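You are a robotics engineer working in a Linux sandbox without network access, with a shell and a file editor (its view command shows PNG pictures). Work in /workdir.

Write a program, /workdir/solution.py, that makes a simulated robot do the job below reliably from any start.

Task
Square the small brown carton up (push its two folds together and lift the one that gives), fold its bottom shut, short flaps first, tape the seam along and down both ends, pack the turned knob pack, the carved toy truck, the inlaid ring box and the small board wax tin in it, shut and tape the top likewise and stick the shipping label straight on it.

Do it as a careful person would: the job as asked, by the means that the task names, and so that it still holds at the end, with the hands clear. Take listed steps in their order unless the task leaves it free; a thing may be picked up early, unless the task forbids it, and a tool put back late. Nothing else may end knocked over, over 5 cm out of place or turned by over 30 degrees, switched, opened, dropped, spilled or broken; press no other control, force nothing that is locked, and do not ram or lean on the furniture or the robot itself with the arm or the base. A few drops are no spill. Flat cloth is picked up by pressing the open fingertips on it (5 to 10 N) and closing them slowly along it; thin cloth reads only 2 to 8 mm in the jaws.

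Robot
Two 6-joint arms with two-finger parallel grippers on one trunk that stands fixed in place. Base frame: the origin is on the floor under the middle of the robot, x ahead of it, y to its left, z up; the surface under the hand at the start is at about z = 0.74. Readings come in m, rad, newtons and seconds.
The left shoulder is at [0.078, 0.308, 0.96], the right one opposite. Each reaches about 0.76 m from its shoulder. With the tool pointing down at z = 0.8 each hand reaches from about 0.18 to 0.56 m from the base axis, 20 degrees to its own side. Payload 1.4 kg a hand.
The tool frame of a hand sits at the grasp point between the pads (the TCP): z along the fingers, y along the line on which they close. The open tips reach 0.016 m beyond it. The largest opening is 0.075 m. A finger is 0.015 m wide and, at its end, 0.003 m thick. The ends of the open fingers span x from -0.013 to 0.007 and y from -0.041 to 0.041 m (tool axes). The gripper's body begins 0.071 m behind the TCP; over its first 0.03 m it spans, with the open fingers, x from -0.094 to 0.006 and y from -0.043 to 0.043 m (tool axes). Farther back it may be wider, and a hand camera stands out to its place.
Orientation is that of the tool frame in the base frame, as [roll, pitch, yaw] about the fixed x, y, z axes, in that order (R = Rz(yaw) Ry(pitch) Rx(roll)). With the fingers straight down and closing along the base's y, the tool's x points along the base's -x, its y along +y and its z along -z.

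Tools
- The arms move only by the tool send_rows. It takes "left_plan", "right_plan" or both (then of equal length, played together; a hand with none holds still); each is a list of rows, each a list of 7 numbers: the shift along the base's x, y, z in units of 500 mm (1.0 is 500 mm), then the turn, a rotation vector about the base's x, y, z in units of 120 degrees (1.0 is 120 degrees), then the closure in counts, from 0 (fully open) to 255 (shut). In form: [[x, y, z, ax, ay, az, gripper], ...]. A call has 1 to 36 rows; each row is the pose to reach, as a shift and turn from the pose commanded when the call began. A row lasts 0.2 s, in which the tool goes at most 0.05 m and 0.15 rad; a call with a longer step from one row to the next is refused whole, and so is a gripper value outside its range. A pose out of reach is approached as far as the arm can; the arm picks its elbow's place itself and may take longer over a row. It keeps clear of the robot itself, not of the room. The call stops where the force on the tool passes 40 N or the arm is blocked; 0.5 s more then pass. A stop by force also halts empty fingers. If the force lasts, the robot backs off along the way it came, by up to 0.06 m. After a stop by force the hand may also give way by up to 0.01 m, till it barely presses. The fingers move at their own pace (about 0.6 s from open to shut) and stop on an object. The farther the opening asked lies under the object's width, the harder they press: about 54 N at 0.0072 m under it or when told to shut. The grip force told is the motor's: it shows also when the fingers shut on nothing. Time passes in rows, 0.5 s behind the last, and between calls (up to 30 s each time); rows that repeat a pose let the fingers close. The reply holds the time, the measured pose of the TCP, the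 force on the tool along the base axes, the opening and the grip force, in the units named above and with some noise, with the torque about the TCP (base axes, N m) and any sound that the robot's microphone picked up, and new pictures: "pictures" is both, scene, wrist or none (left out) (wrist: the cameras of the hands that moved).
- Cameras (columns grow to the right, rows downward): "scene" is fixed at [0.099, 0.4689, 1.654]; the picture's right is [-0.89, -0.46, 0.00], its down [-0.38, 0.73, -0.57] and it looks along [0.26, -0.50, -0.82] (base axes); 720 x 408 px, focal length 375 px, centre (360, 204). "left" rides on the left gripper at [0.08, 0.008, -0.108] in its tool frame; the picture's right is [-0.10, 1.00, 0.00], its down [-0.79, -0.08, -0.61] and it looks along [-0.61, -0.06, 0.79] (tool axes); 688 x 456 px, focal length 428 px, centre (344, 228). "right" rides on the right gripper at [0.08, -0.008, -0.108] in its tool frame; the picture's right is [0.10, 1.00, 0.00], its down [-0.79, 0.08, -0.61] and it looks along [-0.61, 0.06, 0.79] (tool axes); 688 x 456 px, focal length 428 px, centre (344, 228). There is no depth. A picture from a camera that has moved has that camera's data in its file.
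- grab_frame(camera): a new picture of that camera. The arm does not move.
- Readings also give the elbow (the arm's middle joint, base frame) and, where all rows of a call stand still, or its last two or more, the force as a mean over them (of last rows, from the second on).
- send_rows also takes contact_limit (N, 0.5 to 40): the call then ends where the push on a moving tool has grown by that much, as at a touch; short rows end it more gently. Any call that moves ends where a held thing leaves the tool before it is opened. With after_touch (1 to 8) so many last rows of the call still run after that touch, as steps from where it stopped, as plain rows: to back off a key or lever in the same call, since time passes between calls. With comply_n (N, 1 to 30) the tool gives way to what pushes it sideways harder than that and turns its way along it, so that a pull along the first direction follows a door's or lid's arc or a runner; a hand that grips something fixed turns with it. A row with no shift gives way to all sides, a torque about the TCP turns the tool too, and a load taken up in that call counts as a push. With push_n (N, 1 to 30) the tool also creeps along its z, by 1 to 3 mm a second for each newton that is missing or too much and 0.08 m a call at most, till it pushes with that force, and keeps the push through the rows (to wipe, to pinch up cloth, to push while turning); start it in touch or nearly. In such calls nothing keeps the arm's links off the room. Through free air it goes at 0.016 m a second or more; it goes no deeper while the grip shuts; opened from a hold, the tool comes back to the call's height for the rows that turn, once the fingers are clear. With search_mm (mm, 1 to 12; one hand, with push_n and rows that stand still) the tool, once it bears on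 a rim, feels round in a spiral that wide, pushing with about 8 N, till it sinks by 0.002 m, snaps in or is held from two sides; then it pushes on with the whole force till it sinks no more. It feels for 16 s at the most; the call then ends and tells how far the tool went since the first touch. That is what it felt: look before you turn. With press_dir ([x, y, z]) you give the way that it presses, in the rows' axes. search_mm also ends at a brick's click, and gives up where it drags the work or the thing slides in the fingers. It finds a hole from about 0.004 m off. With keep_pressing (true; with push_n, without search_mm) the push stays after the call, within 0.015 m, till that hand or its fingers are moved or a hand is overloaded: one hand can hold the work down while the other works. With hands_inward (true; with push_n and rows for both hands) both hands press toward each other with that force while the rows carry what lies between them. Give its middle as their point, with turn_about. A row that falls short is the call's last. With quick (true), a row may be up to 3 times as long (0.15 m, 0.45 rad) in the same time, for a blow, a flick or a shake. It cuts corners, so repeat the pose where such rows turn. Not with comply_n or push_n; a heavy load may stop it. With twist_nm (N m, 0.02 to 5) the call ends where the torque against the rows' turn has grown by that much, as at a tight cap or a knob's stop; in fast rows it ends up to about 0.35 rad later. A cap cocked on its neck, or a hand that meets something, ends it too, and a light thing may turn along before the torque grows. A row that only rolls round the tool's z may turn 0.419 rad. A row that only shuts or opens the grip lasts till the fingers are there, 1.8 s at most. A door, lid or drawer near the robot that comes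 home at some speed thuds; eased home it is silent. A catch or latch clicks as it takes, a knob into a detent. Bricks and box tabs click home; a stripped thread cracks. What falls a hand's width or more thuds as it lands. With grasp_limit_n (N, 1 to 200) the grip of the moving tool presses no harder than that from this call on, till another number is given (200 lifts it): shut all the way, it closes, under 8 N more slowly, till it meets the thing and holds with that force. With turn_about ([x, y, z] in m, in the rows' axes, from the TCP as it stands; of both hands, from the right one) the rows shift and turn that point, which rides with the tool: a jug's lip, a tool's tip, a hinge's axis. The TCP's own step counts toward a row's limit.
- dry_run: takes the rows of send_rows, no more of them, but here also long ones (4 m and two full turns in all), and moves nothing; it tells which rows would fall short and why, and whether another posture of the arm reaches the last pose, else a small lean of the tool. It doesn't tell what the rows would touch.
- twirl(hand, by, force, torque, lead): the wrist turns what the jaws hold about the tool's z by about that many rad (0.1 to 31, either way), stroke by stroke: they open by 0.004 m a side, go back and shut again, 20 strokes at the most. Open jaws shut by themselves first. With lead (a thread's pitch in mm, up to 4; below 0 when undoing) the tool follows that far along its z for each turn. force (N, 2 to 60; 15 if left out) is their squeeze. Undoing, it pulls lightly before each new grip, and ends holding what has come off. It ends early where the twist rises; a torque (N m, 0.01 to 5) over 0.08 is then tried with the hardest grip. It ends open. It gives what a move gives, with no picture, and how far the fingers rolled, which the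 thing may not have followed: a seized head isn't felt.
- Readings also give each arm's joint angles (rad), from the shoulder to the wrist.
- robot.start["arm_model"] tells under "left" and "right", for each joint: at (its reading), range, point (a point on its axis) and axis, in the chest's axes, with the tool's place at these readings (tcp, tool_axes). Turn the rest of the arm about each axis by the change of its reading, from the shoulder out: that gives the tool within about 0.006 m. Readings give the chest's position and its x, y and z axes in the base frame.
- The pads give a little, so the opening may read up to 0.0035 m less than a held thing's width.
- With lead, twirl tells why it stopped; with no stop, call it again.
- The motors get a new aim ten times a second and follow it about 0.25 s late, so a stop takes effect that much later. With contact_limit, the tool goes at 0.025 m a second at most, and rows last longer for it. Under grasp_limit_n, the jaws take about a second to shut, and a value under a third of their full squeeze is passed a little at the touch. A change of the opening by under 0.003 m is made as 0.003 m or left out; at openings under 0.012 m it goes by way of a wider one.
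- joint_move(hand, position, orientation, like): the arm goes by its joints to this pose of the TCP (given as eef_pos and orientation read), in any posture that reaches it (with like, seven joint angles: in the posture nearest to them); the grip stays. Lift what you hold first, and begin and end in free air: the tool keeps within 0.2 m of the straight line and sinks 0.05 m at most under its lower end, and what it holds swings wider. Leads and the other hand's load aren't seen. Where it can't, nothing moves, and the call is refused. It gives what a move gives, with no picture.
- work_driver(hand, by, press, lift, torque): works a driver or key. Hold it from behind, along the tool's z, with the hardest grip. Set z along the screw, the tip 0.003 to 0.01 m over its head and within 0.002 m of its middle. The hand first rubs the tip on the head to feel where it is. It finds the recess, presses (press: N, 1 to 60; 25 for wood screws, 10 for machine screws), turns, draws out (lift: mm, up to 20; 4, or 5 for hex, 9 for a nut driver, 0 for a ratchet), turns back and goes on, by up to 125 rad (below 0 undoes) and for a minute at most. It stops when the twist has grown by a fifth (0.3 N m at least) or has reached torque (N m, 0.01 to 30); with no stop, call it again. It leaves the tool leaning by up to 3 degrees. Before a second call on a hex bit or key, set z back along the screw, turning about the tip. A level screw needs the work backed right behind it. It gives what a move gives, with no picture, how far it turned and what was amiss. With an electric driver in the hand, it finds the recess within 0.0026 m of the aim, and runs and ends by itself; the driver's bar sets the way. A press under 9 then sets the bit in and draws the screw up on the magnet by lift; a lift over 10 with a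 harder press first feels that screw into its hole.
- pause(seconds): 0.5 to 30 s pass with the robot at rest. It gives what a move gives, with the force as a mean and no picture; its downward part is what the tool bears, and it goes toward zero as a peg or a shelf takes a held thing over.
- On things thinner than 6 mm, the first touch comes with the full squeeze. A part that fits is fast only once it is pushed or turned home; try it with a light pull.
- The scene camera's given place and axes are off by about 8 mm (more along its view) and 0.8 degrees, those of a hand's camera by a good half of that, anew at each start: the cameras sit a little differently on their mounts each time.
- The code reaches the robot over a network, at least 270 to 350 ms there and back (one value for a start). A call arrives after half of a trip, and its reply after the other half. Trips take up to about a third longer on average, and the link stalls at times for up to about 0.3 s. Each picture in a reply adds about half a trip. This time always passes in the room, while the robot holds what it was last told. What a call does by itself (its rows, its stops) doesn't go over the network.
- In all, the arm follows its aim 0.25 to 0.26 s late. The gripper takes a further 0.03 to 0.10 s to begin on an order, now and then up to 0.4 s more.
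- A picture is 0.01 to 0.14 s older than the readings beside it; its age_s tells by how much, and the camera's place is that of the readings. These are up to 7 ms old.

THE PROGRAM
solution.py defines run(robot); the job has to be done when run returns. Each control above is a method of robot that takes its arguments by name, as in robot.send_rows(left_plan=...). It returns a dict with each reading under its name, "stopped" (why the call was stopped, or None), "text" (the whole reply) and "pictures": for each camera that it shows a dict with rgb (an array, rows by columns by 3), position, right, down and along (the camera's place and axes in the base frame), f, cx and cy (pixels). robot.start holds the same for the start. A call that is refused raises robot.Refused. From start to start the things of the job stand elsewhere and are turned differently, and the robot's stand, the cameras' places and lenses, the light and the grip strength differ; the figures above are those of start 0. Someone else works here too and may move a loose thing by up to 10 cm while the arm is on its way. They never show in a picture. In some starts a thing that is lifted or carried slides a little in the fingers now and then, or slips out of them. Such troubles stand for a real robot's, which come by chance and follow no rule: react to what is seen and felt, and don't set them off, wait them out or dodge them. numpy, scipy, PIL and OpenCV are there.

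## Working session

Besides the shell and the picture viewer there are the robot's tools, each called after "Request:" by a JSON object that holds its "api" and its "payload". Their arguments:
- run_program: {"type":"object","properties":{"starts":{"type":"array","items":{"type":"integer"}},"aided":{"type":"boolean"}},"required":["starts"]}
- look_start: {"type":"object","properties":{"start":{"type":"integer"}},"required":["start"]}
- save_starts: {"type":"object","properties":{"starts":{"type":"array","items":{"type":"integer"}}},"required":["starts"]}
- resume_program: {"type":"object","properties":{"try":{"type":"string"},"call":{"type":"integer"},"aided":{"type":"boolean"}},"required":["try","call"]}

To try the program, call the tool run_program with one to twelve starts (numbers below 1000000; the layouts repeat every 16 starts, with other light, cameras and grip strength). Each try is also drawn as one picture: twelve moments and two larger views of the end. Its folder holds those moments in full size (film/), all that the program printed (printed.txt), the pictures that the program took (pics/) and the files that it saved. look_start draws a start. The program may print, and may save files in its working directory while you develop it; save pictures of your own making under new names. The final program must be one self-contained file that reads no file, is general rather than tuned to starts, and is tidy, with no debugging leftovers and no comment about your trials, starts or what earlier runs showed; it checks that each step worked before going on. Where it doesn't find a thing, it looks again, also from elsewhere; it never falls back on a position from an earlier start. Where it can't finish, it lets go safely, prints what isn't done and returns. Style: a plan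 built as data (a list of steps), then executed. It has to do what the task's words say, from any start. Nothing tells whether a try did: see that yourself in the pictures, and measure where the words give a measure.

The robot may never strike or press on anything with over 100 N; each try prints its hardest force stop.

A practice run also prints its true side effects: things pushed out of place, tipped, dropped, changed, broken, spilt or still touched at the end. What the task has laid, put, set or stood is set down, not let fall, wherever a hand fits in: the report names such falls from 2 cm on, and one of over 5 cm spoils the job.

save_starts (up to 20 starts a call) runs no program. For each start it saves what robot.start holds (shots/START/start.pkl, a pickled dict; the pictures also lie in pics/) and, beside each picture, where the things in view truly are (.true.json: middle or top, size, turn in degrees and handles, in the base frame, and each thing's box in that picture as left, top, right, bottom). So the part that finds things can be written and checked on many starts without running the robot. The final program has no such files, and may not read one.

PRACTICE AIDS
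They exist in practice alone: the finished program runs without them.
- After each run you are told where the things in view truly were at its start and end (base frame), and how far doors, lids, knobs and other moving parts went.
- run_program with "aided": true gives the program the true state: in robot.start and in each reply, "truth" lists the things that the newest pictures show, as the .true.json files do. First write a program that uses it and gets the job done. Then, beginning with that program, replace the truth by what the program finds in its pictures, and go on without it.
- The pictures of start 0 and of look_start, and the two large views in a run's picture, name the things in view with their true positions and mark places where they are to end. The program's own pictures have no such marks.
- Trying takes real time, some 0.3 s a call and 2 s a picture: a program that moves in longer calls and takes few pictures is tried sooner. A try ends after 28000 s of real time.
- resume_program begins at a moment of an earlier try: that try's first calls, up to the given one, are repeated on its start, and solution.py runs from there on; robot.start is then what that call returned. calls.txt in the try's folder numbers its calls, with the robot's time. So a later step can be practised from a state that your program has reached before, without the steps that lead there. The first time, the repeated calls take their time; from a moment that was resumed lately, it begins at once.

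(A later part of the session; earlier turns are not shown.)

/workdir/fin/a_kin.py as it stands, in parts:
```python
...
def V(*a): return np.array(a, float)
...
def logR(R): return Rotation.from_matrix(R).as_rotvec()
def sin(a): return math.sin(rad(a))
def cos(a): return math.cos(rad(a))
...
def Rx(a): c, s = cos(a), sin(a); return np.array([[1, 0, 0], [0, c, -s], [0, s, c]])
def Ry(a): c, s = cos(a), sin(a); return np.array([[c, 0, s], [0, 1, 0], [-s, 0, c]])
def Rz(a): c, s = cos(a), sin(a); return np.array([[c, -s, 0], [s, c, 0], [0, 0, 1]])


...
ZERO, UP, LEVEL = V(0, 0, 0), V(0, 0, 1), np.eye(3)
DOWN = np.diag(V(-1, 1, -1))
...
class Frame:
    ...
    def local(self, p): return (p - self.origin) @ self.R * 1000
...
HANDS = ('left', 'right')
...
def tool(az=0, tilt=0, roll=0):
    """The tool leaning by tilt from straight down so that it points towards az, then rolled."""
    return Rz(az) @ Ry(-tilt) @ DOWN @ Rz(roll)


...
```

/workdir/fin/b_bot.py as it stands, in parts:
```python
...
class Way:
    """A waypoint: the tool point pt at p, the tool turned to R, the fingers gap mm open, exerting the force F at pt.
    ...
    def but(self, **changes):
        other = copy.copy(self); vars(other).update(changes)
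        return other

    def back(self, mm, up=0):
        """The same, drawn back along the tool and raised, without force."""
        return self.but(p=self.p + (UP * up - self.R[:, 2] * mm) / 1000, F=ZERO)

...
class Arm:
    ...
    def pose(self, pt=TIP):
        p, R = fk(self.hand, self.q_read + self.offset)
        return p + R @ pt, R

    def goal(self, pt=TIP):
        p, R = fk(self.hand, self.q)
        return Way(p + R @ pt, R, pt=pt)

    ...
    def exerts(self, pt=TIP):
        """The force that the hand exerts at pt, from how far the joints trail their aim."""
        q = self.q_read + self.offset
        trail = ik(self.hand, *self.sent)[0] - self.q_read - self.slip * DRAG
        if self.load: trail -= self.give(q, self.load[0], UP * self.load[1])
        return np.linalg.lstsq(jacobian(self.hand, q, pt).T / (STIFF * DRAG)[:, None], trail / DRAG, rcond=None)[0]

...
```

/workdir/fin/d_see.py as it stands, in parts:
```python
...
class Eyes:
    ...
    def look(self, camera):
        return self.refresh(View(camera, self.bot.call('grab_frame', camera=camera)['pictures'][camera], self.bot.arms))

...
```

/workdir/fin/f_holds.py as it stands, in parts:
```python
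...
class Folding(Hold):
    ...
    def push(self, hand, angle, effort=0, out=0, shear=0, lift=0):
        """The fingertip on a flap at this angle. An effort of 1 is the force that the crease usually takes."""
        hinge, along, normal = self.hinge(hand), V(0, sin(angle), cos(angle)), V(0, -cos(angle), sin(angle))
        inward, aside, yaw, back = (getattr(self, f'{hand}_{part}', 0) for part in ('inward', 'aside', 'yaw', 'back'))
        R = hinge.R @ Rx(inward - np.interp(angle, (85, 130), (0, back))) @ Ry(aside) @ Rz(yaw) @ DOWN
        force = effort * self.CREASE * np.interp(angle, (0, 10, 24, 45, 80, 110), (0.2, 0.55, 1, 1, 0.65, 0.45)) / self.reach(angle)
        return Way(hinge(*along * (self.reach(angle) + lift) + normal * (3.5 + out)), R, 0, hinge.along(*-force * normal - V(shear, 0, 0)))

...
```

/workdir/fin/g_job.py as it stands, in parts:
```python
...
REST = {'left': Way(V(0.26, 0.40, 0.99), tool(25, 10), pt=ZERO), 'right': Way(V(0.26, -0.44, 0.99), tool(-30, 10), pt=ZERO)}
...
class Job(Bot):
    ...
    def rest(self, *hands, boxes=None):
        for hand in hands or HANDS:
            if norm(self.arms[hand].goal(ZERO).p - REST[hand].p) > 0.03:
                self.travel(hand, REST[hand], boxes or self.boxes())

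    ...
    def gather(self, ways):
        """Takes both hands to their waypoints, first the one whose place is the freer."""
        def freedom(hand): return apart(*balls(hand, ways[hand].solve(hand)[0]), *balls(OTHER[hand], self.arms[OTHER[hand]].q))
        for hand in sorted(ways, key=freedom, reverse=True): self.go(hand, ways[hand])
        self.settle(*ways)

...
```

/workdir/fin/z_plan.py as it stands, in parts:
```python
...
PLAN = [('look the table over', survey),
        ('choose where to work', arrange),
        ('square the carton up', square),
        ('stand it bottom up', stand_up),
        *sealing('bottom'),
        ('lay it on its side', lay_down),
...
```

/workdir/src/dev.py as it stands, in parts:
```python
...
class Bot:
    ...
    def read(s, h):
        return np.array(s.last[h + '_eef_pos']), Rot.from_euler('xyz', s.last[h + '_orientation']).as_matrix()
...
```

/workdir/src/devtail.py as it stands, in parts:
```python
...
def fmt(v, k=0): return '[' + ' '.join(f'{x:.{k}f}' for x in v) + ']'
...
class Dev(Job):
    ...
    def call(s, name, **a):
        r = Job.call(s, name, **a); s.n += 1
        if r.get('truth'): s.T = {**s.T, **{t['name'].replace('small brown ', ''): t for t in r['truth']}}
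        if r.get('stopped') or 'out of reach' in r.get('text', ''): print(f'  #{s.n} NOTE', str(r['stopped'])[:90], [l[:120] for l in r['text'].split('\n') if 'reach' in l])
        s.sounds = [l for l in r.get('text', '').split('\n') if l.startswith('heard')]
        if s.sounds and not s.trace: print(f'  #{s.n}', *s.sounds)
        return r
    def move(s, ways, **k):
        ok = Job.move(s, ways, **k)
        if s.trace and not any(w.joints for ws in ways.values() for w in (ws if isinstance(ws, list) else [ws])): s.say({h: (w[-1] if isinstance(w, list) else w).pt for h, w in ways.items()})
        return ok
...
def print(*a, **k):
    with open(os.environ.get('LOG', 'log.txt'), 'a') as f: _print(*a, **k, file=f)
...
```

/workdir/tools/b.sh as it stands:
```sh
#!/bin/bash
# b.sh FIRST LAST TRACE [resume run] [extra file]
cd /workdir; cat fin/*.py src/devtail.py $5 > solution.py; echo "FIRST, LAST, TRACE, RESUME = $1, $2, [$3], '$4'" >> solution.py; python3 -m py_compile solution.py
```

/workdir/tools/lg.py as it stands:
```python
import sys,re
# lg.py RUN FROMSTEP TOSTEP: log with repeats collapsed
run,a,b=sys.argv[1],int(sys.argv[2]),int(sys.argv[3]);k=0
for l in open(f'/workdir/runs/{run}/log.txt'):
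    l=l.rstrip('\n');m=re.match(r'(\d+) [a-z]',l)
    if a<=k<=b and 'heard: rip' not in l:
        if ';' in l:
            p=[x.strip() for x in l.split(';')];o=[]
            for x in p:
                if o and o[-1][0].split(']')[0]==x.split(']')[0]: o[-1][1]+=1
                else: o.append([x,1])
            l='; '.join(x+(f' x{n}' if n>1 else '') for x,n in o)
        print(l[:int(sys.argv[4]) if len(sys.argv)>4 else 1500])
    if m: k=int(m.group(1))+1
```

View /workdir/pics/a.png

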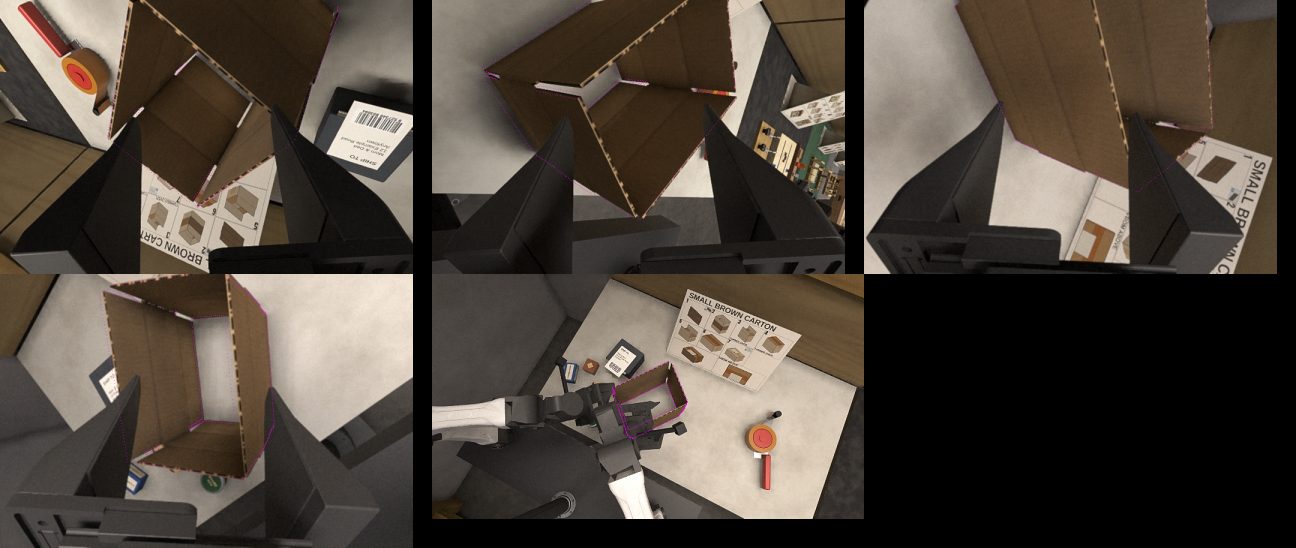

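```bash
cd /workdir; cat > /tmp/e1.py <<'E'

def full(job):
    T = job.T
    return ' '.join(f"{''.join(w[0] for w in n.split()[1:-1])}{'W' if 'wall' in n else ''}={t['now']:.1f}" for n, t in sorted(T.items()) if 'now' in t and ('bottom' in n or 'left wall' in n))
def exp(job):
    hold = job.hold(ShortFolding)
    def pushes(*steps): return {hand: [hold.push(hand, *step) for step in steps] for hand in HANDS}
    def tell(t):
        at = job.carton.frame
        print(job.n, t, full(job), *[f"{h[0]}{fmt(at.local(a.pose()[0]))} F{fmt(a.exerts() @ at.R, 1)}" for h, a in job.arms.items()], fmt(V(*job.T['carton']['centre']) * 1000), job.T['carton']['yaw'])
    go = job.go
    def go2(*a, **k): go(*a, **k); tell('went ' + a[0])
    job.go = go2
    job.gather({hand: hold.push(hand, 0, 0, 24).back(0, 30) for hand in HANDS}); tell('gathered')
    job.move(pushes((0, 0, 24), (0, 0, 5)), step=15); tell('start')
    for c in ('scene', 'left', 'right'): job.eyes.look(c)
    del job.go
    for a in (13, 26, 39, 52, 62): job.move(pushes((a, 0.9)), step=5); tell(a)
    for shear in (0, -2.5, 1.2):
        for a in (70, 78, 86, 94, 102):
            job.move(pushes((a, 1.0, 0, shear)), step=5, hold=1); tell(f'shear {shear} {a}')
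        job.move(pushes((80, 0.8), (62, 0.6)), step=8); tell('back')
    raise SystemExit
PLAN[4] = ('exp', exp)
def work(job, step, *a):
    try: step(job, *a)
    except SystemExit: pass
    return True
E
tools/b.sh 4 4 "" 094_start21 /tmp/e1.py
```

```text
(no output)
```

Request:
{"api": "resume_program", "payload": {"try": "094_start21", "call": 186, "aided": true}}

```text
start 21: the program ran to its end; ended at 473 s after 31 calls; force stops 0; side effects: none; picture: runs/097_start21/film.png
truly, at the start (base frame, m): small brown carton middle [0.365, -0.21, 0.742], turned -100.0 degrees; turned knob pack middle [0.393, 0.264, 0.758], turned 19.0 degrees; small brown carton inside top [0.321, -0.202, 0.818], turned -100.0 degrees; carved toy truck middle [0.366, 0.133, 0.759], turned -175.0 degrees; inlaid ring box middle [0.39, -0.049, 0.759], turned 95.0 degrees; small board wax tin middle [0.306, 0.038, 0.755], turned 174.0 degrees; shipping label middle [0.52, 0.082, 0.815], turned -101.0 degrees; small brown carton left bottom flap middle [0.287, -0.161, 0.748], turned to 0.0 degrees (shut 90.0, open 0.0); small brown carton front bottom flap middle [0.277, -0.195, 0.742], turned to 0.0 degrees (shut 90.0, open 0.0); small brown carton left wall middle [0.371, -0.176, 0.748], turned to 2.0 degrees (shut 90.0, open 0.0); small brown carton left top flap middle [0.455, -0.191, 0.748], turned to 0.0 degrees (shut 90.0, open 0.0); small brown carton back bottom flap middle [0.251, -0.342, 0.751], turned to 0.0 degrees (shut 90.0, open 0.0); small brown carton front top flap middle [0.452, -0.226, 0.742], turned to 0.0 degrees (shut 90.0, open 0.0); small brown carton back wall middle [0.338, -0.358, 0.751], turned to 178.0 degrees (shut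 90.0, open 0.0); small brown carton back top flap middle [0.426, -0.374, 0.751], turned to 0.0 degrees (shut 90.0, open 0.0); label feeder middle [0.545, 0.077, 0.777], turned -101.0 degrees
truly, at the end (base frame, m): small brown carton middle [0.284, -0.121, 0.866], turned -36.0 degrees; turned knob pack middle [0.393, 0.264, 0.758], turned 19.0 degrees; small brown carton inside top [0.329, -0.059, 0.911], turned -36.0 degrees; carved toy truck middle [0.366, 0.133, 0.759], turned -175.0 degrees; inlaid ring box middle [0.457, 0.198, 0.759], turned 93.0 degrees; small board wax tin middle [0.258, 0.079, 0.755], turned 173.0 degrees; shipping label middle [0.52, 0.082, 0.815], turned -101.0 degrees; small brown carton right bottom flap middle [0.425, -0.13, 0.951], turned to 1.5 degrees (shut 90.0, open 0.0); small brown carton back bottom flap middle [0.388, -0.006, 0.955], turned to -2.0 degrees (shut 90.0, open 0.0); small brown carton right wall middle [0.426, -0.13, 0.866], turned to 83.3 degrees (shut 90.0, open 0.0); small brown carton front bottom flap middle [0.283, -0.121, 0.955], turned to -0.6 degrees (shut 90.0, open 0.0); small brown carton back wall middle [0.388, -0.007, 0.866], turned to 96.7 degrees (shut 90.0, open 0.0); small brown carton left bottom flap middle [0.245, 0.003, 0.951], turned to -0.7 degrees (shut 90.0, open 0.0); small brown carton left wall middle [0.245, 0.002, 0.866], turned to 83.3 degrees (shut 90.0, open 0.0); small brown carton right top flap middle [0.426, -0.13, 0.782], turned to -0.0 degrees (shut 90.0, open 0.0); small brown carton back top flap middle [0.388, -0.007, 0.778], turned to -0.5 degrees (shut 90.0, open 0.0)
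truly, parts that move: small brown carton left bottom flap turns from 90 (shut) to 0 (open) degrees: 0 at the start, -0.7 to 0.9 on the way, -0.7 at the end; small brown carton front bottom flap turns from 90 (shut) to 0 (open) degrees: 0 at the start, -0.6 to 3.2 on the way, -0.6 at the end; small brown carton left wall turns from 90 (shut) to 0 (open) degrees: 2 at the start, 2 to 135 on the way, 83.3 at the end; small brown carton left top flap turns from 90 (shut) to 0 (open) degrees: 0 at the start, 0 to 16 on the way, 5.2 at the end; small brown carton back bottom flap turns from 90 (shut) to 0 (open) degrees: 0 at the start, -16.1 to 0 on the way, -2 at the end; small brown carton front top flap turns from 90 (shut) to 0 (open) degrees: 0 at the start, 0 to 1.4 on the way, 1.3 at the end; small brown carton back wall turns from 90 (shut) to 0 (open) degrees: 178 at the start, 45 to 178 on the way, 96.7 at the end; small brown carton back top flap turns from 90 (shut) to 0 (open) degrees: 0 at the start, -10.4 to 0 on the way, -0.5 at the end
done
```

```bash
cd /workdir; cat runs/097_start21/log.txt; ls runs/097_start21/pics | tail -6
```

```text
  ShortFolding 16 38 23 -4 -36 16 -8 -16 -107 6 | 0.2
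187 went right bb=-2.0 fb=0.2 lb=0.9 lW=84.0 rb=-0.4 l[-103 70 311] F[5.8 1.9 -1.2] r[138 13 261] F[-0.1 -0.1 0.4] [351 -165 866] -37.0
188 went left bb=-2.0 fb=0.2 lb=0.9 lW=84.0 rb=-0.4 l[-138 11 276] F[6.0 0.7 -4.2] r[138 13 261] F[-0.2 -0.2 0.5] [351 -165 866] -37.0
190 gathered bb=-2.0 fb=0.2 lb=0.9 lW=84.0 rb=-0.4 l[-140 17 265] F[5.8 1.0 -3.6] r[138 17 262] F[0.2 0.3 -0.2] [351 -165 866] -37.0
191 start bb=-2.0 fb=0.2 lb=0.9 lW=84.0 rb=1.4 l[-119 14 247] F[6.1 0.8 -4.0] r[122 16 230] F[-0.5 -0.7 0.6] [349 -164 866] -37.0
195 13 bb=-2.0 fb=0.2 lb=0.9 lW=83.9 rb=2.4 l[-90 12 251] F[6.9 0.7 -3.7] r[86 16 226] F[-1.2 -1.0 1.3] [323 -145 866] -36.0
196 26 bb=-2.0 fb=0.2 lb=0.9 lW=83.9 rb=1.9 l[-74 11 243] F[6.3 0.6 -3.7] r[63 12 215] F[-0.9 -0.4 1.2] [303 -131 866] -36.0
197 39 bb=-2.0 fb=0.2 lb=0.9 lW=83.8 rb=2.0 l[-67 12 229] F[5.7 0.9 -3.5] r[52 8 202] F[-0.4 -0.5 0.6] [293 -123 866] -37.0
198 52 bb=-2.0 fb=0.2 lb=0.9 lW=83.5 rb=1.9 l[-65 10 214] F[6.3 0.8 -4.9] r[48 6 188] F[-0.3 -0.5 0.5] [289 -120 866] -37.0
199 62 bb=-2.0 fb=0.2 lb=0.9 lW=83.4 rb=1.6 l[-69 13 198] F[5.7 0.8 -4.1] r[49 5 180] F[0.0 -0.0 -0.1] [288 -119 866] -37.0
200 shear 0 70 bb=-2.0 fb=0.2 lb=0.9 lW=83.4 rb=1.6 l[-73 14 185] F[5.3 0.8 -4.0] r[50 4 172] F[-0.1 0.1 0.2] [287 -119 866] -37.0
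201 shear 0 78 bb=-2.0 fb=0.2 lb=0.1 lW=83.4 rb=1.5 l[-74 14 178] F[5.0 0.8 -4.2] r[54 4 164] F[-0.1 -0.2 0.9] [287 -119 866] -37.0
202 shear 0 86 bb=-2.0 fb=0.2 lb=-0.2 lW=83.4 rb=1.5 l[-74 12 176] F[5.5 1.2 -5.2] r[56 5 159] F[0.1 -0.6 1.0] [287 -119 866] -37.0
203 shear 0 94 bb=-2.0 fb=0.2 lb=-0.2 lW=83.4 rb=1.5 l[-78 10 171] F[5.6 1.4 -6.1] r[61 5 152] F[-0.0 -0.6 1.5] [286 -120 866] -37.0
204 shear 0 102 bb=-2.0 fb=0.2 lb=-0.2 lW=83.4 rb=1.5 l[-81 8 168] F[6.2 1.5 -7.4] r[66 6 149] F[0.2 -0.5 0.9] [286 -121 866] -37.0
205 back bb=-2.0 fb=-0.1 lb=-0.2 lW=83.3 rb=1.5 l[-68 10 200] F[5.6 1.0 -3.6] r[56 8 185] F[-0.2 0.1 0.3] [285 -121 866] -36.0
206 shear -2.5 70 bb=-2.0 fb=-0.1 lb=-0.2 lW=83.3 rb=1.5 l[-70 -5 189] F[5.4 0.3 -4.8] r[52 17 181] F[-0.2 0.6 -0.7] [285 -122 866] -36.0
207 shear -2.5 78 bb=-2.0 fb=-0.6 lb=-0.2 lW=83.3 rb=1.5 l[-73 -4 179] F[5.5 0.3 -5.0] r[53 19 174] F[0.1 -0.1 -0.2] [285 -122 866] -36.0
208 shear -2.5 86 bb=-2.0 fb=-0.6 lb=-0.2 lW=83.3 rb=1.5 l[-75 -5 175] F[5.8 0.4 -5.7] r[56 21 169] F[0.3 -0.3 -0.1] [285 -122 866] -36.0
209 shear -2.5 94 bb=-2.0 fb=-0.6 lb=-0.2 lW=83.3 rb=1.5 l[-78 -6 171] F[5.4 0.9 -5.9] r[63 22 163] F[0.0 -0.4 0.5] [284 -123 866] -36.0
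210 shear -2.5 102 bb=-2.0 fb=-0.6 lb=-0.2 lW=83.3 rb=1.5 l[-81 -8 167] F[5.9 1.0 -7.2] r[68 21 158] F[0.1 0.1 0.4] [284 -124 866] -36.0
211 back bb=-2.0 fb=-0.6 lb=-0.2 lW=83.3 rb=1.5 l[-69 7 201] F[6.1 1.1 -4.3] r[55 8 184] F[-0.2 -0.2 1.0] [285 -121 866] -36.0
212 shear 1.2 70 bb=-2.0 fb=-0.6 lb=-0.2 lW=83.3 rb=1.5 l[-73 16 187] F[5.7 1.5 -4.9] r[48 -0 171] F[-0.0 -0.8 0.3] [285 -121 866] -36.0
213 shear 1.2 78 bb=-2.0 fb=-0.6 lb=-0.3 lW=83.3 rb=1.5 l[-76 18 177] F[5.5 1.3 -4.7] r[51 -0 167] F[0.4 -0.3 -0.6] [285 -121 866] -36.0
214 shear 1.2 86 bb=-2.0 fb=-0.6 lb=-0.6 lW=83.3 rb=1.5 l[-77 19 170] F[5.4 1.2 -4.8] r[53 -2 158] F[0.3 -0.4 0.6] [285 -121 866] -36.0
215 shear 1.2 94 bb=-2.0 fb=-0.6 lb=-0.7 lW=83.3 rb=1.5 l[-83 21 163] F[5.1 1.0 -4.9] r[60 -1 152] F[-0.0 -0.6 1.2] [284 -121 866] -36.0
216 shear 1.2 102 bb=-2.0 fb=-0.6 lb=-0.7 lW=83.3 rb=1.5 l[-86 20 159] F[4.8 1.2 -5.0] r[65 -0 149] F[0.3 0.0 0.1] [284 -121 866] -36.0
217 back bb=-2.0 fb=-0.6 lb=-0.7 lW=83.3 rb=1.5 l[-69 10 199] F[5.6 0.9 -3.6] r[56 8 184] F[-0.3 -0.2 1.0] [284 -121 866] -36.0
4 exp #217 cpu2 real408 
228_scene.json
228_scene.png
229_left.json
229_left.png
230_right.json
230_right.png
```

```bash
cd /workdir; grep -rh "approached as far" runs/*/printed.txt | awk '{print length($0), $0}' | sort -rn | head -3 | cut -c1-900; grep -rh "commanded" runs/*/printed.txt | awk '{print length($0), $0}' | sort -rn | head -3 | cut -c1-600; grep -rl "joint_move" runs/*/solution.py | head; cat tools/dry2.py; cat /tmp/all.sh /tmp/t1.py /tmp/t2.py
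```

```text
165   NOTE None ['right hand out of reach, approached as far as the arm can: row 30 (row 30: joint 4 at its end (1 is at the shoulder); short by 0.007 m and 0.052 rad)']
162   NOTE None ['left hand out of reach, approached as far as the arm can: row 1 (row 1: joint 4 at its end (1 is at the shoulder); short by 0.023 m and 0.017 rad)']
157   NOTE None ["right hand out of reach, approached as far as the arm can: row 7 (row 7: the arm would meet the robot's body; short by 0.005 m and 0.017 rad)"]
170   NOTE stopped in row 4 (right hand): the force on the tool passed its limit at 40 N (the readings are from after the stop); the commanded pose is now the measured one []
169   NOTE stopped in row 7 (left hand): the force on the tool passed its limit at 40 N (the readings are from after the stop); the commanded pose is now the measured one []
169   NOTE stopped in row 5 (left hand): the force on the tool passed its limit at 40 N (the readings are from after the stop); the commanded pose is now the measured one []
# ideal robot, pictures repeated: catches slips in the code
import sys,pickle,numpy as np,os,time
from scipy.spatial.transform import Rotation as Rot
class R:
    Refused=KeyError
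    def __init__(s,st): s.start=st; s.st=dict(st,stopped=None,text='')
    def send_rows(s,**k):
        for h in('left','right'):
            if h+'_plan' in k:
                P=np.array(k[h+'_plan']);assert len(P)<=36
                s.st[h+'_eef_pos']=np.array(s.st[h+'_eef_pos'])+P[-1,:3]*0.5
                s.st[h+'_orientation']=(Rot.from_rotvec(P[-1,3:6]*np.radians(120))*Rot.from_euler('xyz',s.st[h+'_orientation'])).as_euler('xyz')
        s.st['time_s']+=len(P)*0.2+0.9
        return dict(s.st)
    def grab_frame(s,**k): return dict(s.st)
    def pause(s,**k): return dict(s.st)
if __name__=='__main__':
    os.chdir('/tmp');g={};exec(open('/workdir/solution.py').read(),g)
    for k in sys.argv[1:]: g['run'](R(pickle.load(open(f'/workdir/shots/{k}/start.pkl','rb'))))
export OMP_NUM_THREADS=1 OPENBLAS_NUM_THREADS=1; python3 /tmp/t2.py 0,1,2,3,4,5,6,7 > /tmp/o1.txt 2>&1 & python3 /tmp/t2.py 8,9,10,11,12,13,14,15 > /tmp/o2.txt 2>&1; wait; cat /tmp/o1.txt /tmp/o2.txt | sed 's/knob pack/K/;s/toy truck/T/;s/ring box/R/;s/wax tin/W/;s/. by_right.*//;s/ -\?[0-9]*\]/]/;s/direct/d/;s/#[0-9]* //;s/\[[-0-9 ]*\] \[/[/;s/eft tilt//;s/ight tilt//' | grep -v '^ *$' | uniq | tr -d '\n' | sed 's/==/\n==/g;s/  */ /g'
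# offline: arrangement + clearing + drag on the true layouts with an ideal robot
exec(open('/workdir/tools/lays.py').read())
import dry2,pickle
NAMES={'knob pack':'turned knob pack','toy truck':'carved toy truck','ring box':'inlaid ring box','wax tin':'small board wax tin'}
def ideal(k):
    job=Dev(dry2.R(pickle.load(open(f'/workdir/shots/{k}/start.pkl','rb'))));T=things(k)
    job.spots={**lay(k),**{n:V(*T[m]['centre'][:2],T[m]['yaw']) for n,m in NAMES.items()}}
    job.spots['gun']=job.gun_home=V(*GUNS.get(k,(max(.45,XE[k]+.2),-.58,0)));job.near=XE[k];job.sides=(-.76,SIDES[k]);job.carton=Carton(FLAT[k]);job.rest()
    job.see_carton=lambda *a,**k:None;job.eyes.look=lambda c:None
    g=globals();g['locate']=lambda name,*a:(job.spots[name],);T0=Arm.take;Arm.take=lambda s,r:(T0(s,r),setattr(s,'gap',25))[0]
    return job
GUNS={3:(.354,-.567,-21),4:(.605,-.655,-15),9:(.48,-.505,4),10:(.459,-.375,2),12:(.429,-.498,14)}
if __name__=='__main__':
  for k in map(int,sys.argv[1].split(',')):
    print('==',k);job=ideal(k);t=time.time()
    try:
        f=f'/tmp/lay{k}.pkl'
        if os.path.exists(f): job.layout=_dec(pickle.load(open(f,'rb')))
        else: arrange(job);pickle.dump(_enc(job.layout),open(f,'wb'))
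        make_room(job);drag(job);job.carton=Carton(job.layout.flat);globals()["pin_lower_layer"]=lambda *a:True;square(job);job.left.gap=2;T0=Arm.take;Arm.take=lambda s,r:(T0(s,r),setattr(s,"gap",2.6))[0];stand_up(job);Arm.take=T0
    except Trouble as e: print('TROUBLE',e)
    print('  cpu',round(time.time()-t),'t',round(job.reply['time_s']))
src=open('/tmp/t1.py').read();exec(src[:src.index("if __name__")])
for k in map(int,sys.argv[1].split(',')):
    print('==',k,flush=True);job=ideal(k);t=time.time();job.log_hold=lambda h:None
    try:
        f=f'/tmp/lay{k}.pkl'
        if os.path.exists(f): job.layout=_dec(pickle.load(open(f,'rb')))
        else: arrange(job);pickle.dump(_enc(job.layout),open(f,'wb'))
        f=f'/tmp/layspots{k}.pkl'
        if os.path.exists(f): job.spots=pickle.load(open(f,'rb'))
        else: make_room(job);pickle.dump(job.spots,open(f,'wb'))
        job.carton=Carton(job.layout.standing,False,90,lower=[90]*4);job.log_text=lambda t:'miss' in t or print(' ',t)
        for n in GOODS: pack(job,n)
    except Trouble as e: print('TROUBLE',e)
    print('  cpu',round(time.time()-t),'t',round(job.reply['time_s']),flush=True)
```

```bash
cd /workdir; cat > /tmp/e1.py <<'E'

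def exp(job):
    a = job.left
    def tell(t): print(job.n, t, fmt(a.pose()[0] * 1000), 'sent-read', fmt((a.sent[0] - a.read[0]) * 1000), fmt(logR(a.sent[1] @ a.read[1].T), 3), 'F', fmt(a.exerts(), 1))
    def sync():
        try:
            job.call('joint_move', hand='left', position=list(map(float, a.sent[0])), orientation=list(map(float, Rotation.from_matrix(a.sent[1]).as_euler('xyz'))))
            print(job.reply['text'][:300].replace('\n', ' | '))
        except job.robot.Refused as e: print('refused', e)
        tell('synced')
    job.rest(); tell('rest')
    sync()
    job.move({'left': REST['left'].but(p=V(.27, .3, .93))}); tell('moved')
    job.move({'left': Way(V(.13, .15, .83), tool(-30, 10), pt=ZERO)}); print(job.reply['text'][:700].replace('\n', ' | ')); tell('into shelf')
    job.move({'left': a.goal(ZERO).but(p=a.goal(ZERO).p + V(.0, 0, .0))}); tell('still')
    sync()
    job.move({'left': REST['left'].but(p=V(.27, .3, .93))}); tell('moved')
    job.move({'left': Way(V(.13, .15, .83), tool(-30, 10), pt=ZERO)}); tell('into shelf')
    job.move({'left': REST['left'].but(p=V(.27, .3, .93))}); tell('moved')
    sync()
    job.move({'left': REST['left']}); tell('rest')
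    raise SystemExit
PLAN[4] = ('exp', exp)
def work(job, step, *a):
    try: step(job, *a)
    except SystemExit: pass
    return True
E
tools/b.sh 4 4 "" 094_start21 /tmp/e1.py
```

```text
(no output)
```

Request:
{"api": "resume_program", "payload": {"try": "094_start21", "call": 186, "aided": true}}

```text
start 21: the program ran to its end; ended at 449 s after 12 calls; force stops 0; side effects: none; picture: runs/098_start21/film.png
truly, at the start (base frame, m): small brown carton middle [0.365, -0.21, 0.742], turned -100.0 degrees; turned knob pack middle [0.393, 0.264, 0.758], turned 19.0 degrees; small brown carton inside top [0.321, -0.202, 0.818], turned -100.0 degrees; carved toy truck middle [0.366, 0.133, 0.759], turned -175.0 degrees; inlaid ring box middle [0.39, -0.049, 0.759], turned 95.0 degrees; small board wax tin middle [0.306, 0.038, 0.755], turned 174.0 degrees; shipping label middle [0.52, 0.082, 0.815], turned -101.0 degrees; small brown carton left bottom flap middle [0.287, -0.161, 0.748], turned to 0.0 degrees (shut 90.0, open 0.0); small brown carton front bottom flap middle [0.277, -0.195, 0.742], turned to 0.0 degrees (shut 90.0, open 0.0); small brown carton left wall middle [0.371, -0.176, 0.748], turned to 2.0 degrees (shut 90.0, open 0.0); small brown carton left top flap middle [0.455, -0.191, 0.748], turned to 0.0 degrees (shut 90.0, open 0.0); small brown carton back bottom flap middle [0.251, -0.342, 0.751], turned to 0.0 degrees (shut 90.0, open 0.0); small brown carton front top flap middle [0.452, -0.226, 0.742], turned to 0.0 degrees (shut 90.0, open 0.0); small brown carton back wall middle [0.338, -0.358, 0.751], turned to 178.0 degrees (shut 90.0, open 0.0); small brown carton back top flap middle [0.426,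 -0.374, 0.751], turned to 0.0 degrees (shut 90.0, open 0.0); label feeder middle [0.545, 0.077, 0.777], turned -101.0 degrees
truly, at the end (base frame, m): small brown carton middle [0.351, -0.165, 0.866], turned -37.0 degrees; turned knob pack middle [0.393, 0.264, 0.758], turned 19.0 degrees; small brown carton inside top [0.397, -0.104, 0.911], turned -37.0 degrees; carved toy truck middle [0.366, 0.133, 0.759], turned -175.0 degrees; inlaid ring box middle [0.457, 0.198, 0.759], turned 93.0 degrees; small board wax tin middle [0.258, 0.079, 0.755], turned 173.0 degrees; shipping label middle [0.52, 0.082, 0.815], turned -101.0 degrees; small brown carton front bottom flap middle [0.351, -0.165, 0.955], turned to 0.2 degrees (shut 90.0, open 0.0); red tape gun middle [0.462, -0.578, 0.769], turned 20.0 degrees; small brown carton right bottom flap middle [0.492, -0.176, 0.951], turned to -0.4 degrees (shut 90.0, open 0.0); small brown carton front top flap middle [0.351, -0.164, 0.778], turned to 1.4 degrees (shut 90.0, open 0.0); small brown carton right wall middle [0.492, -0.176, 0.866], turned to 84.0 degrees (shut 90.0, open 0.0); small brown carton left bottom flap middle [0.314, -0.042, 0.951], turned to 0.9 degrees (shut 90.0, open 0.0); small brown carton right top flap middle [0.492, -0.176, 0.782], turned to -0.0 degrees (shut 90.0, open 0.0); small brown carton left wall middle [0.313, -0.041, 0.866], turned to 84.0 degrees (shut 90.0, open 0.0); small brown carton back bottom flap middle [0.456, -0.051, 0.955], turned to -2.0 degrees (shut 90.0, open 0.0)
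truly, parts that move: small brown carton left bottom flap turns from 90 (shut) to 0 (open) degrees: 0 at the start, 0 to 0.9 on the way, 0.9 at the end; small brown carton front bottom flap turns from 90 (shut) to 0 (open) degrees: 0 at the start, 0 to 0.2 on the way, 0.2 at the end; small brown carton left wall turns from 90 (shut) to 0 (open) degrees: 2 at the start, 2 to 84 on the way, 84 at the end; small brown carton left top flap turns from 90 (shut) to 0 (open) degrees: 0 at the start, 0 to 5.2 on the way, 5.2 at the end; small brown carton back bottom flap turns from 90 (shut) to 0 (open) degrees: 0 at the start, -2 to 0 on the way, -2 at the end; small brown carton front top flap turns from 90 (shut) to 0 (open) degrees: 0 at the start, 0 to 1.4 on the way, 1.4 at the end; small brown carton back wall turns from 90 (shut) to 0 (open) degrees: 178 at the start, 96 to 178 on the way, 96 at the end; small brown carton back top flap turns from 90 (shut) to 0 (open) degrees: 0 at the start, -0.5 to 0 on the way, -0.5 at the end
done
```

```bash
cd /workdir; cat runs/098_start21/log.txt
```

```text
188 rest [262 396 989] sent-read [3 6 -10] [-0.022 0.019 -0.009] F [1.6 0.9 -8.9]
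time_s: 435.3 | left_eef_pos: [0.2503, 0.3915, 0.9974] | left_orientation: [-3.114, 0.164, -2.651] | left_wrist_force: [-0.8, -1.9, 1.0] | left_wrist_torque: [-0.02, 0.02, 0.06] | left_finger_gap: 0.0747 | left_grip_force: 0.0 | left_joint angles: [-0.471, -0.213, 0.0, 1.93, 1.26, 1.545, 0.019] | left_elbow: [0.028
189 synced [264 402 982] sent-read [1 0 -3] [-0.009 0.002 -0.002] F [0.8 0.4 -5.0]
190 moved [275 300 915] sent-read [-1 2 -4] [0.009 0.013 0.002] F [-0.1 0.3 0.2]
  #191 NOTE None ["left hand out of reach, approached as far as the arm can: row 5 (row 5: the arm would meet the robot's body; short by 0."]
time_s: 438.7 | left_eef_pos: [0.1933, 0.2299, 0.8824] | left_orientation: [-3.119, 0.143, -3.114] | left_wrist_force: [1.8, 0.8, 0.6] | left_wrist_torque: [-0.01, 0.06, -0.03] | left_finger_gap: 0.0747 | left_grip_force: 0.1 | left_joint angles: [0.407, -0.407, 0.0, 2.524, 0.885, 1.611, 0.431] | left_elbow: [-0.0179, 0.3331, 1.202] | left hand out of reach, approached as far as the arm can: row 5 (row 5: the arm would meet the robot's body; short by 0.006 m and 0.035 rad) | right_eef_pos: [0.2537, -0.4366, 0.9893] | right_orientation: [-3.119, 0.143, 2.545] | right_wrist_force: [0.3, 0.1, 1.2] | right_wrist_torque: [-0.03, 0.04, 0.01] | right_finger_gap: 0.0751 | right_grip_force: 0.0 | right_joint angles: [-0.599, -0.098
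191 into shelf [209 229 868] sent-read [0 0 0] [0.000 0.000 0.000] F [0.0 0.0 0.0]
192 still [209 229 868] sent-read [0 0 -0] [0.000 0.000 -0.000] F [0.0 -0.0 0.0]
time_s: 440.7 | left_eef_pos: [0.193, 0.2299, 0.8824] | left_orientation: [-3.119, 0.141, -3.114] | left_wrist_force: [0.6, 0.5, -0.9] | left_wrist_torque: [-0.01, -0.03, -0.02] | left_finger_gap: 0.0747 | left_grip_force: 0.1 | left_joint angles: [0.405, -0.407, 0.0, 2.522, 0.887, 1.609, 0.429] | left_elbow: [-0.0
193 synced [209 229 868] sent-read [0 0 -0] [0.000 -0.002 -0.000] F [0.1 0.0 -0.1]
194 moved [272 302 913] sent-read [2 2 1] [0.003 0.001 0.008] F [0.1 -0.0 0.8]
  #195 NOTE None ["left hand out of reach, approached as far as the arm can: row 5 (row 5: the arm would meet the robot's body; short by 0."]
195 into shelf [206 225 867] sent-read [0 0 0] [0.000 0.000 0.000] F [0.0 0.0 0.0]
196 moved [275 303 912] sent-read [-1 1 3] [-0.005 0.004 0.001] F [-0.4 -0.4 1.8]
time_s: 446.8 | left_eef_pos: [0.2584, 0.2976, 0.9276] | left_orientation: [-3.14, 0.136, -2.656] | left_wrist_force: [-1.9, -1.0, -0.7] | left_wrist_torque: [0.0, -0.03, 0.04] | left_finger_gap: 0.0747 | left_grip_force: 0.1 | left_joint angles: [-0.037, -0.23, 0.0, 2.22, 1.028, 1.627, 0.445] | left_elbow: [0.02, 
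197 synced [273 303 912] sent-read [1 1 3] [-0.004 -0.001 0.001] F [-0.1 -0.4 1.7]
198 rest [263 403 973] sent-read [2 -1 1] [-0.011 -0.004 -0.005] F [0.2 -0.3 0.7]
4 exp #198 cpu0 real22 
```

```bash
cd /workdir; cat > /tmp/v4.py <<'E'
exec(open('/workdir/tools/L.py').read())
# dense finger skin
P=[]
for back in np.arange(2,88,2.):
    flare=min(3+0.18*min(back,20)+0.65*max(back-20,0),30)
    P+=[(x,s*flare,-back) for x in (-max(9,8+back*.98)+2,8) for s in (-1,1)]
P=np.array(P)
def maxang(r,lean,yaw,aside=0):
    R=Rx(lean)@Ry(aside)@Rz(yaw)@DOWN
    for th in np.arange(100,175,.5):
        al,n=V(0,sin(th),cos(th)),V(0,-cos(th),sin(th))
        low=(P[P[:,2]>-5]@R.T@n).min()
        X=al*r+P@R.T-n*low
        X=X[P[:,2]<-12]
        if ((X@n<0)&(X@al>0)).any(): return th
for lean in (11,6,0):
    print(lean,*[f'y{yaw}:'+','.join(f'{maxang(r,lean,yaw):.0f}' for r in (20,28,36,44)) for yaw in (-45,-30,-15,0,15,30,60)])
print([maxang(r,-13,-107) for r in (20,28,36,44)])
E
python3 /tmp/v4.py; for s in 16 17 18 20 22 23; do python3 tools/lg.py 094_start$s 13 14 5000 | grep -E "^\[|Folding" | sed 's/  see.*//' | awk -F';' '{ if (NF>3) print $(NF-3) ";" $(NF-2) ";" $(NF-1); else print}' | cut -c1-200 | head -4; done
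```

```text
11 y-45:146,130,129,126 y-30:136,136,132,131 y-15:146,144,140,137 y0:159,152,149,146 y15:160,155,150,148 y30:160,156,152,150 y60:164,161,159,157
6 y-45:150,135,134,132 y-30:142,142,138,136 y-15:151,149,144,142 y0:164,158,154,152 y15:164,160,154,152 y30:166,162,156,154 y60:169,166,164,162
  ShortFolding 10 37 23 -5 -28 13 0 -10 -103 14 | 0.3
 [118 136] [1.3 1.2] [-5 -14] 114 130; [130 141] [1.2 1.5] [-6 -11] 127 134; [140 142] [1.2 1.9] [-5 -11] 139 134 x19
  ShortFolding 11 37 20 -4 -35 17 -2 -13 -104 12 | 0.2
 [117 127] [0.9 0.9] [-1 -12] 118 123; [135 141] [0.9 1.3] [-4 -11] 136 134; [142 142] [1.0 1.8] [-6 -10] 144 134
  ShortFolding 13 37 20 -6 -34 16 2 -9 -99 14 | 0.3
 [126 137] [1.1 1.7] [-6 -9] 121 134; [138 138] [1.0 2.1] [-8 -9] 135 134; [145 138] [0.9 2.1] [-8 -9] 144 134
  LongFolding -1 52 35 20 -81 38 -1 -48 | 0.0
 [61 51] [0.5 1.8] [-3 17] 29 62 88 87; [85 74] [0.4 2.0] [-3 10] 55 84 89 89; [92 95] [0.5 2.4] [-1 6]
  ShortFolding 9 37 23 -5 -29 14 -0 -11 -105 14 | 0.3
 [138 139] [0.8 2.0] [-6 -10] 135 134; [139 139] [0.8 2.0] [-6 -10] 135 134; [141 139] [0.9 2.0] [-6 -10] 138 134
  LongFolding -1 52 35 19 -73 38 0 -45 | 0.0
 [28 37] [1.5 2.0] [9 27] 20 27 84 83; [61 60] [0.4 1.8] [-4 28] 40 59 88 87; [85 92] [0.6 2.5] [-0 17] 88 84 90 90
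  ShortFolding 10 37 23 -3 -30 15 -4 -12 -108 12 | 0.6
 [120 135] [1.0 1.3] [1 -9] 118 134; [130 136] [1.0 1.8] [-2 -8] 129 134; [141 137] [1.0 2.2] [-1 -8] 140 134
  LongFolding -1 52 35 18 -72 38 0 -45 | 1.0
 [27 35] [1.5 2.0] [4 31] 19 30 86 83; [72 72] [-0.0 0.4] [-31 22] 59 88 87; [87 99] [0.5 0.6] [-12 3] 79 89 89
  ShortFolding 10 37 19 -5 -37 17 -1 -11 -103 14 | 0.3
 [126 140] [1.0 1.7] [-2 -8] 124 134; [137 140] [1.0 2.0] [-3 -8] 137 134; [144 140] [1.0 2.0] [-3 -8] 144 134
  LongFolding -1 52 35 17 -81 38 -1 -50 | 0.0
 [27 30] [1.5 2.4] [11 35] 23 27 86 83; [68 52] [0.0 1.0] [-14 25] 31 69 88 88; [88 91] [0.3 0.1] [-25 10] 13 77 89 89
  ShortFolding 8 37 23 -4 -31 16 -0 -11 -106 14 | 0.3
 [115 134] [1.3 1.9] [-1 -8] 111 130; [130 135] [1.1 2.5] [-5 -7] 129 130; [141 135] [1.1 2.5] [-5 -7] 141 130
  LongFolding -0 52 35 17 -76 38 0 -45 | 0.0
 [26 40] [1.8 2.8] [6 40] 14 26 85 82; [72 90] [0.1 0.2] [-33 27] 58 88 87; [86 100] [0.6 0.5] [-16 2] 76 89 88Traceback (most recent call last):
  File "/tmp/v4.py", line 17, in <module>
    print(lean,*[f'y{yaw}:'+','.join(f'{maxang(r,lean,yaw):.0f}' for r in (20,28,36,44)) for yaw in (-45,-30,-15,0,15,30,60)])
                            ~~~~~~~~^^^^^^^^^^^^^^^^^^^^^^^^^^^^^^^^^^^^^^^^^^^^^^^^^^^^
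  File "/tmp/v4.py", line 17, in <genexpr>
    print(lean,*[f'y{yaw}:'+','.join(f'{maxang(r,lean,yaw):.0f}' for r in (20,28,36,44)) for yaw in (-45,-30,-15,0,15,30,60)])
                                       ^^^^^^^^^^^^^^^^^^^^^^^^
TypeError: unsupported format string passed to NoneType.__format__
```

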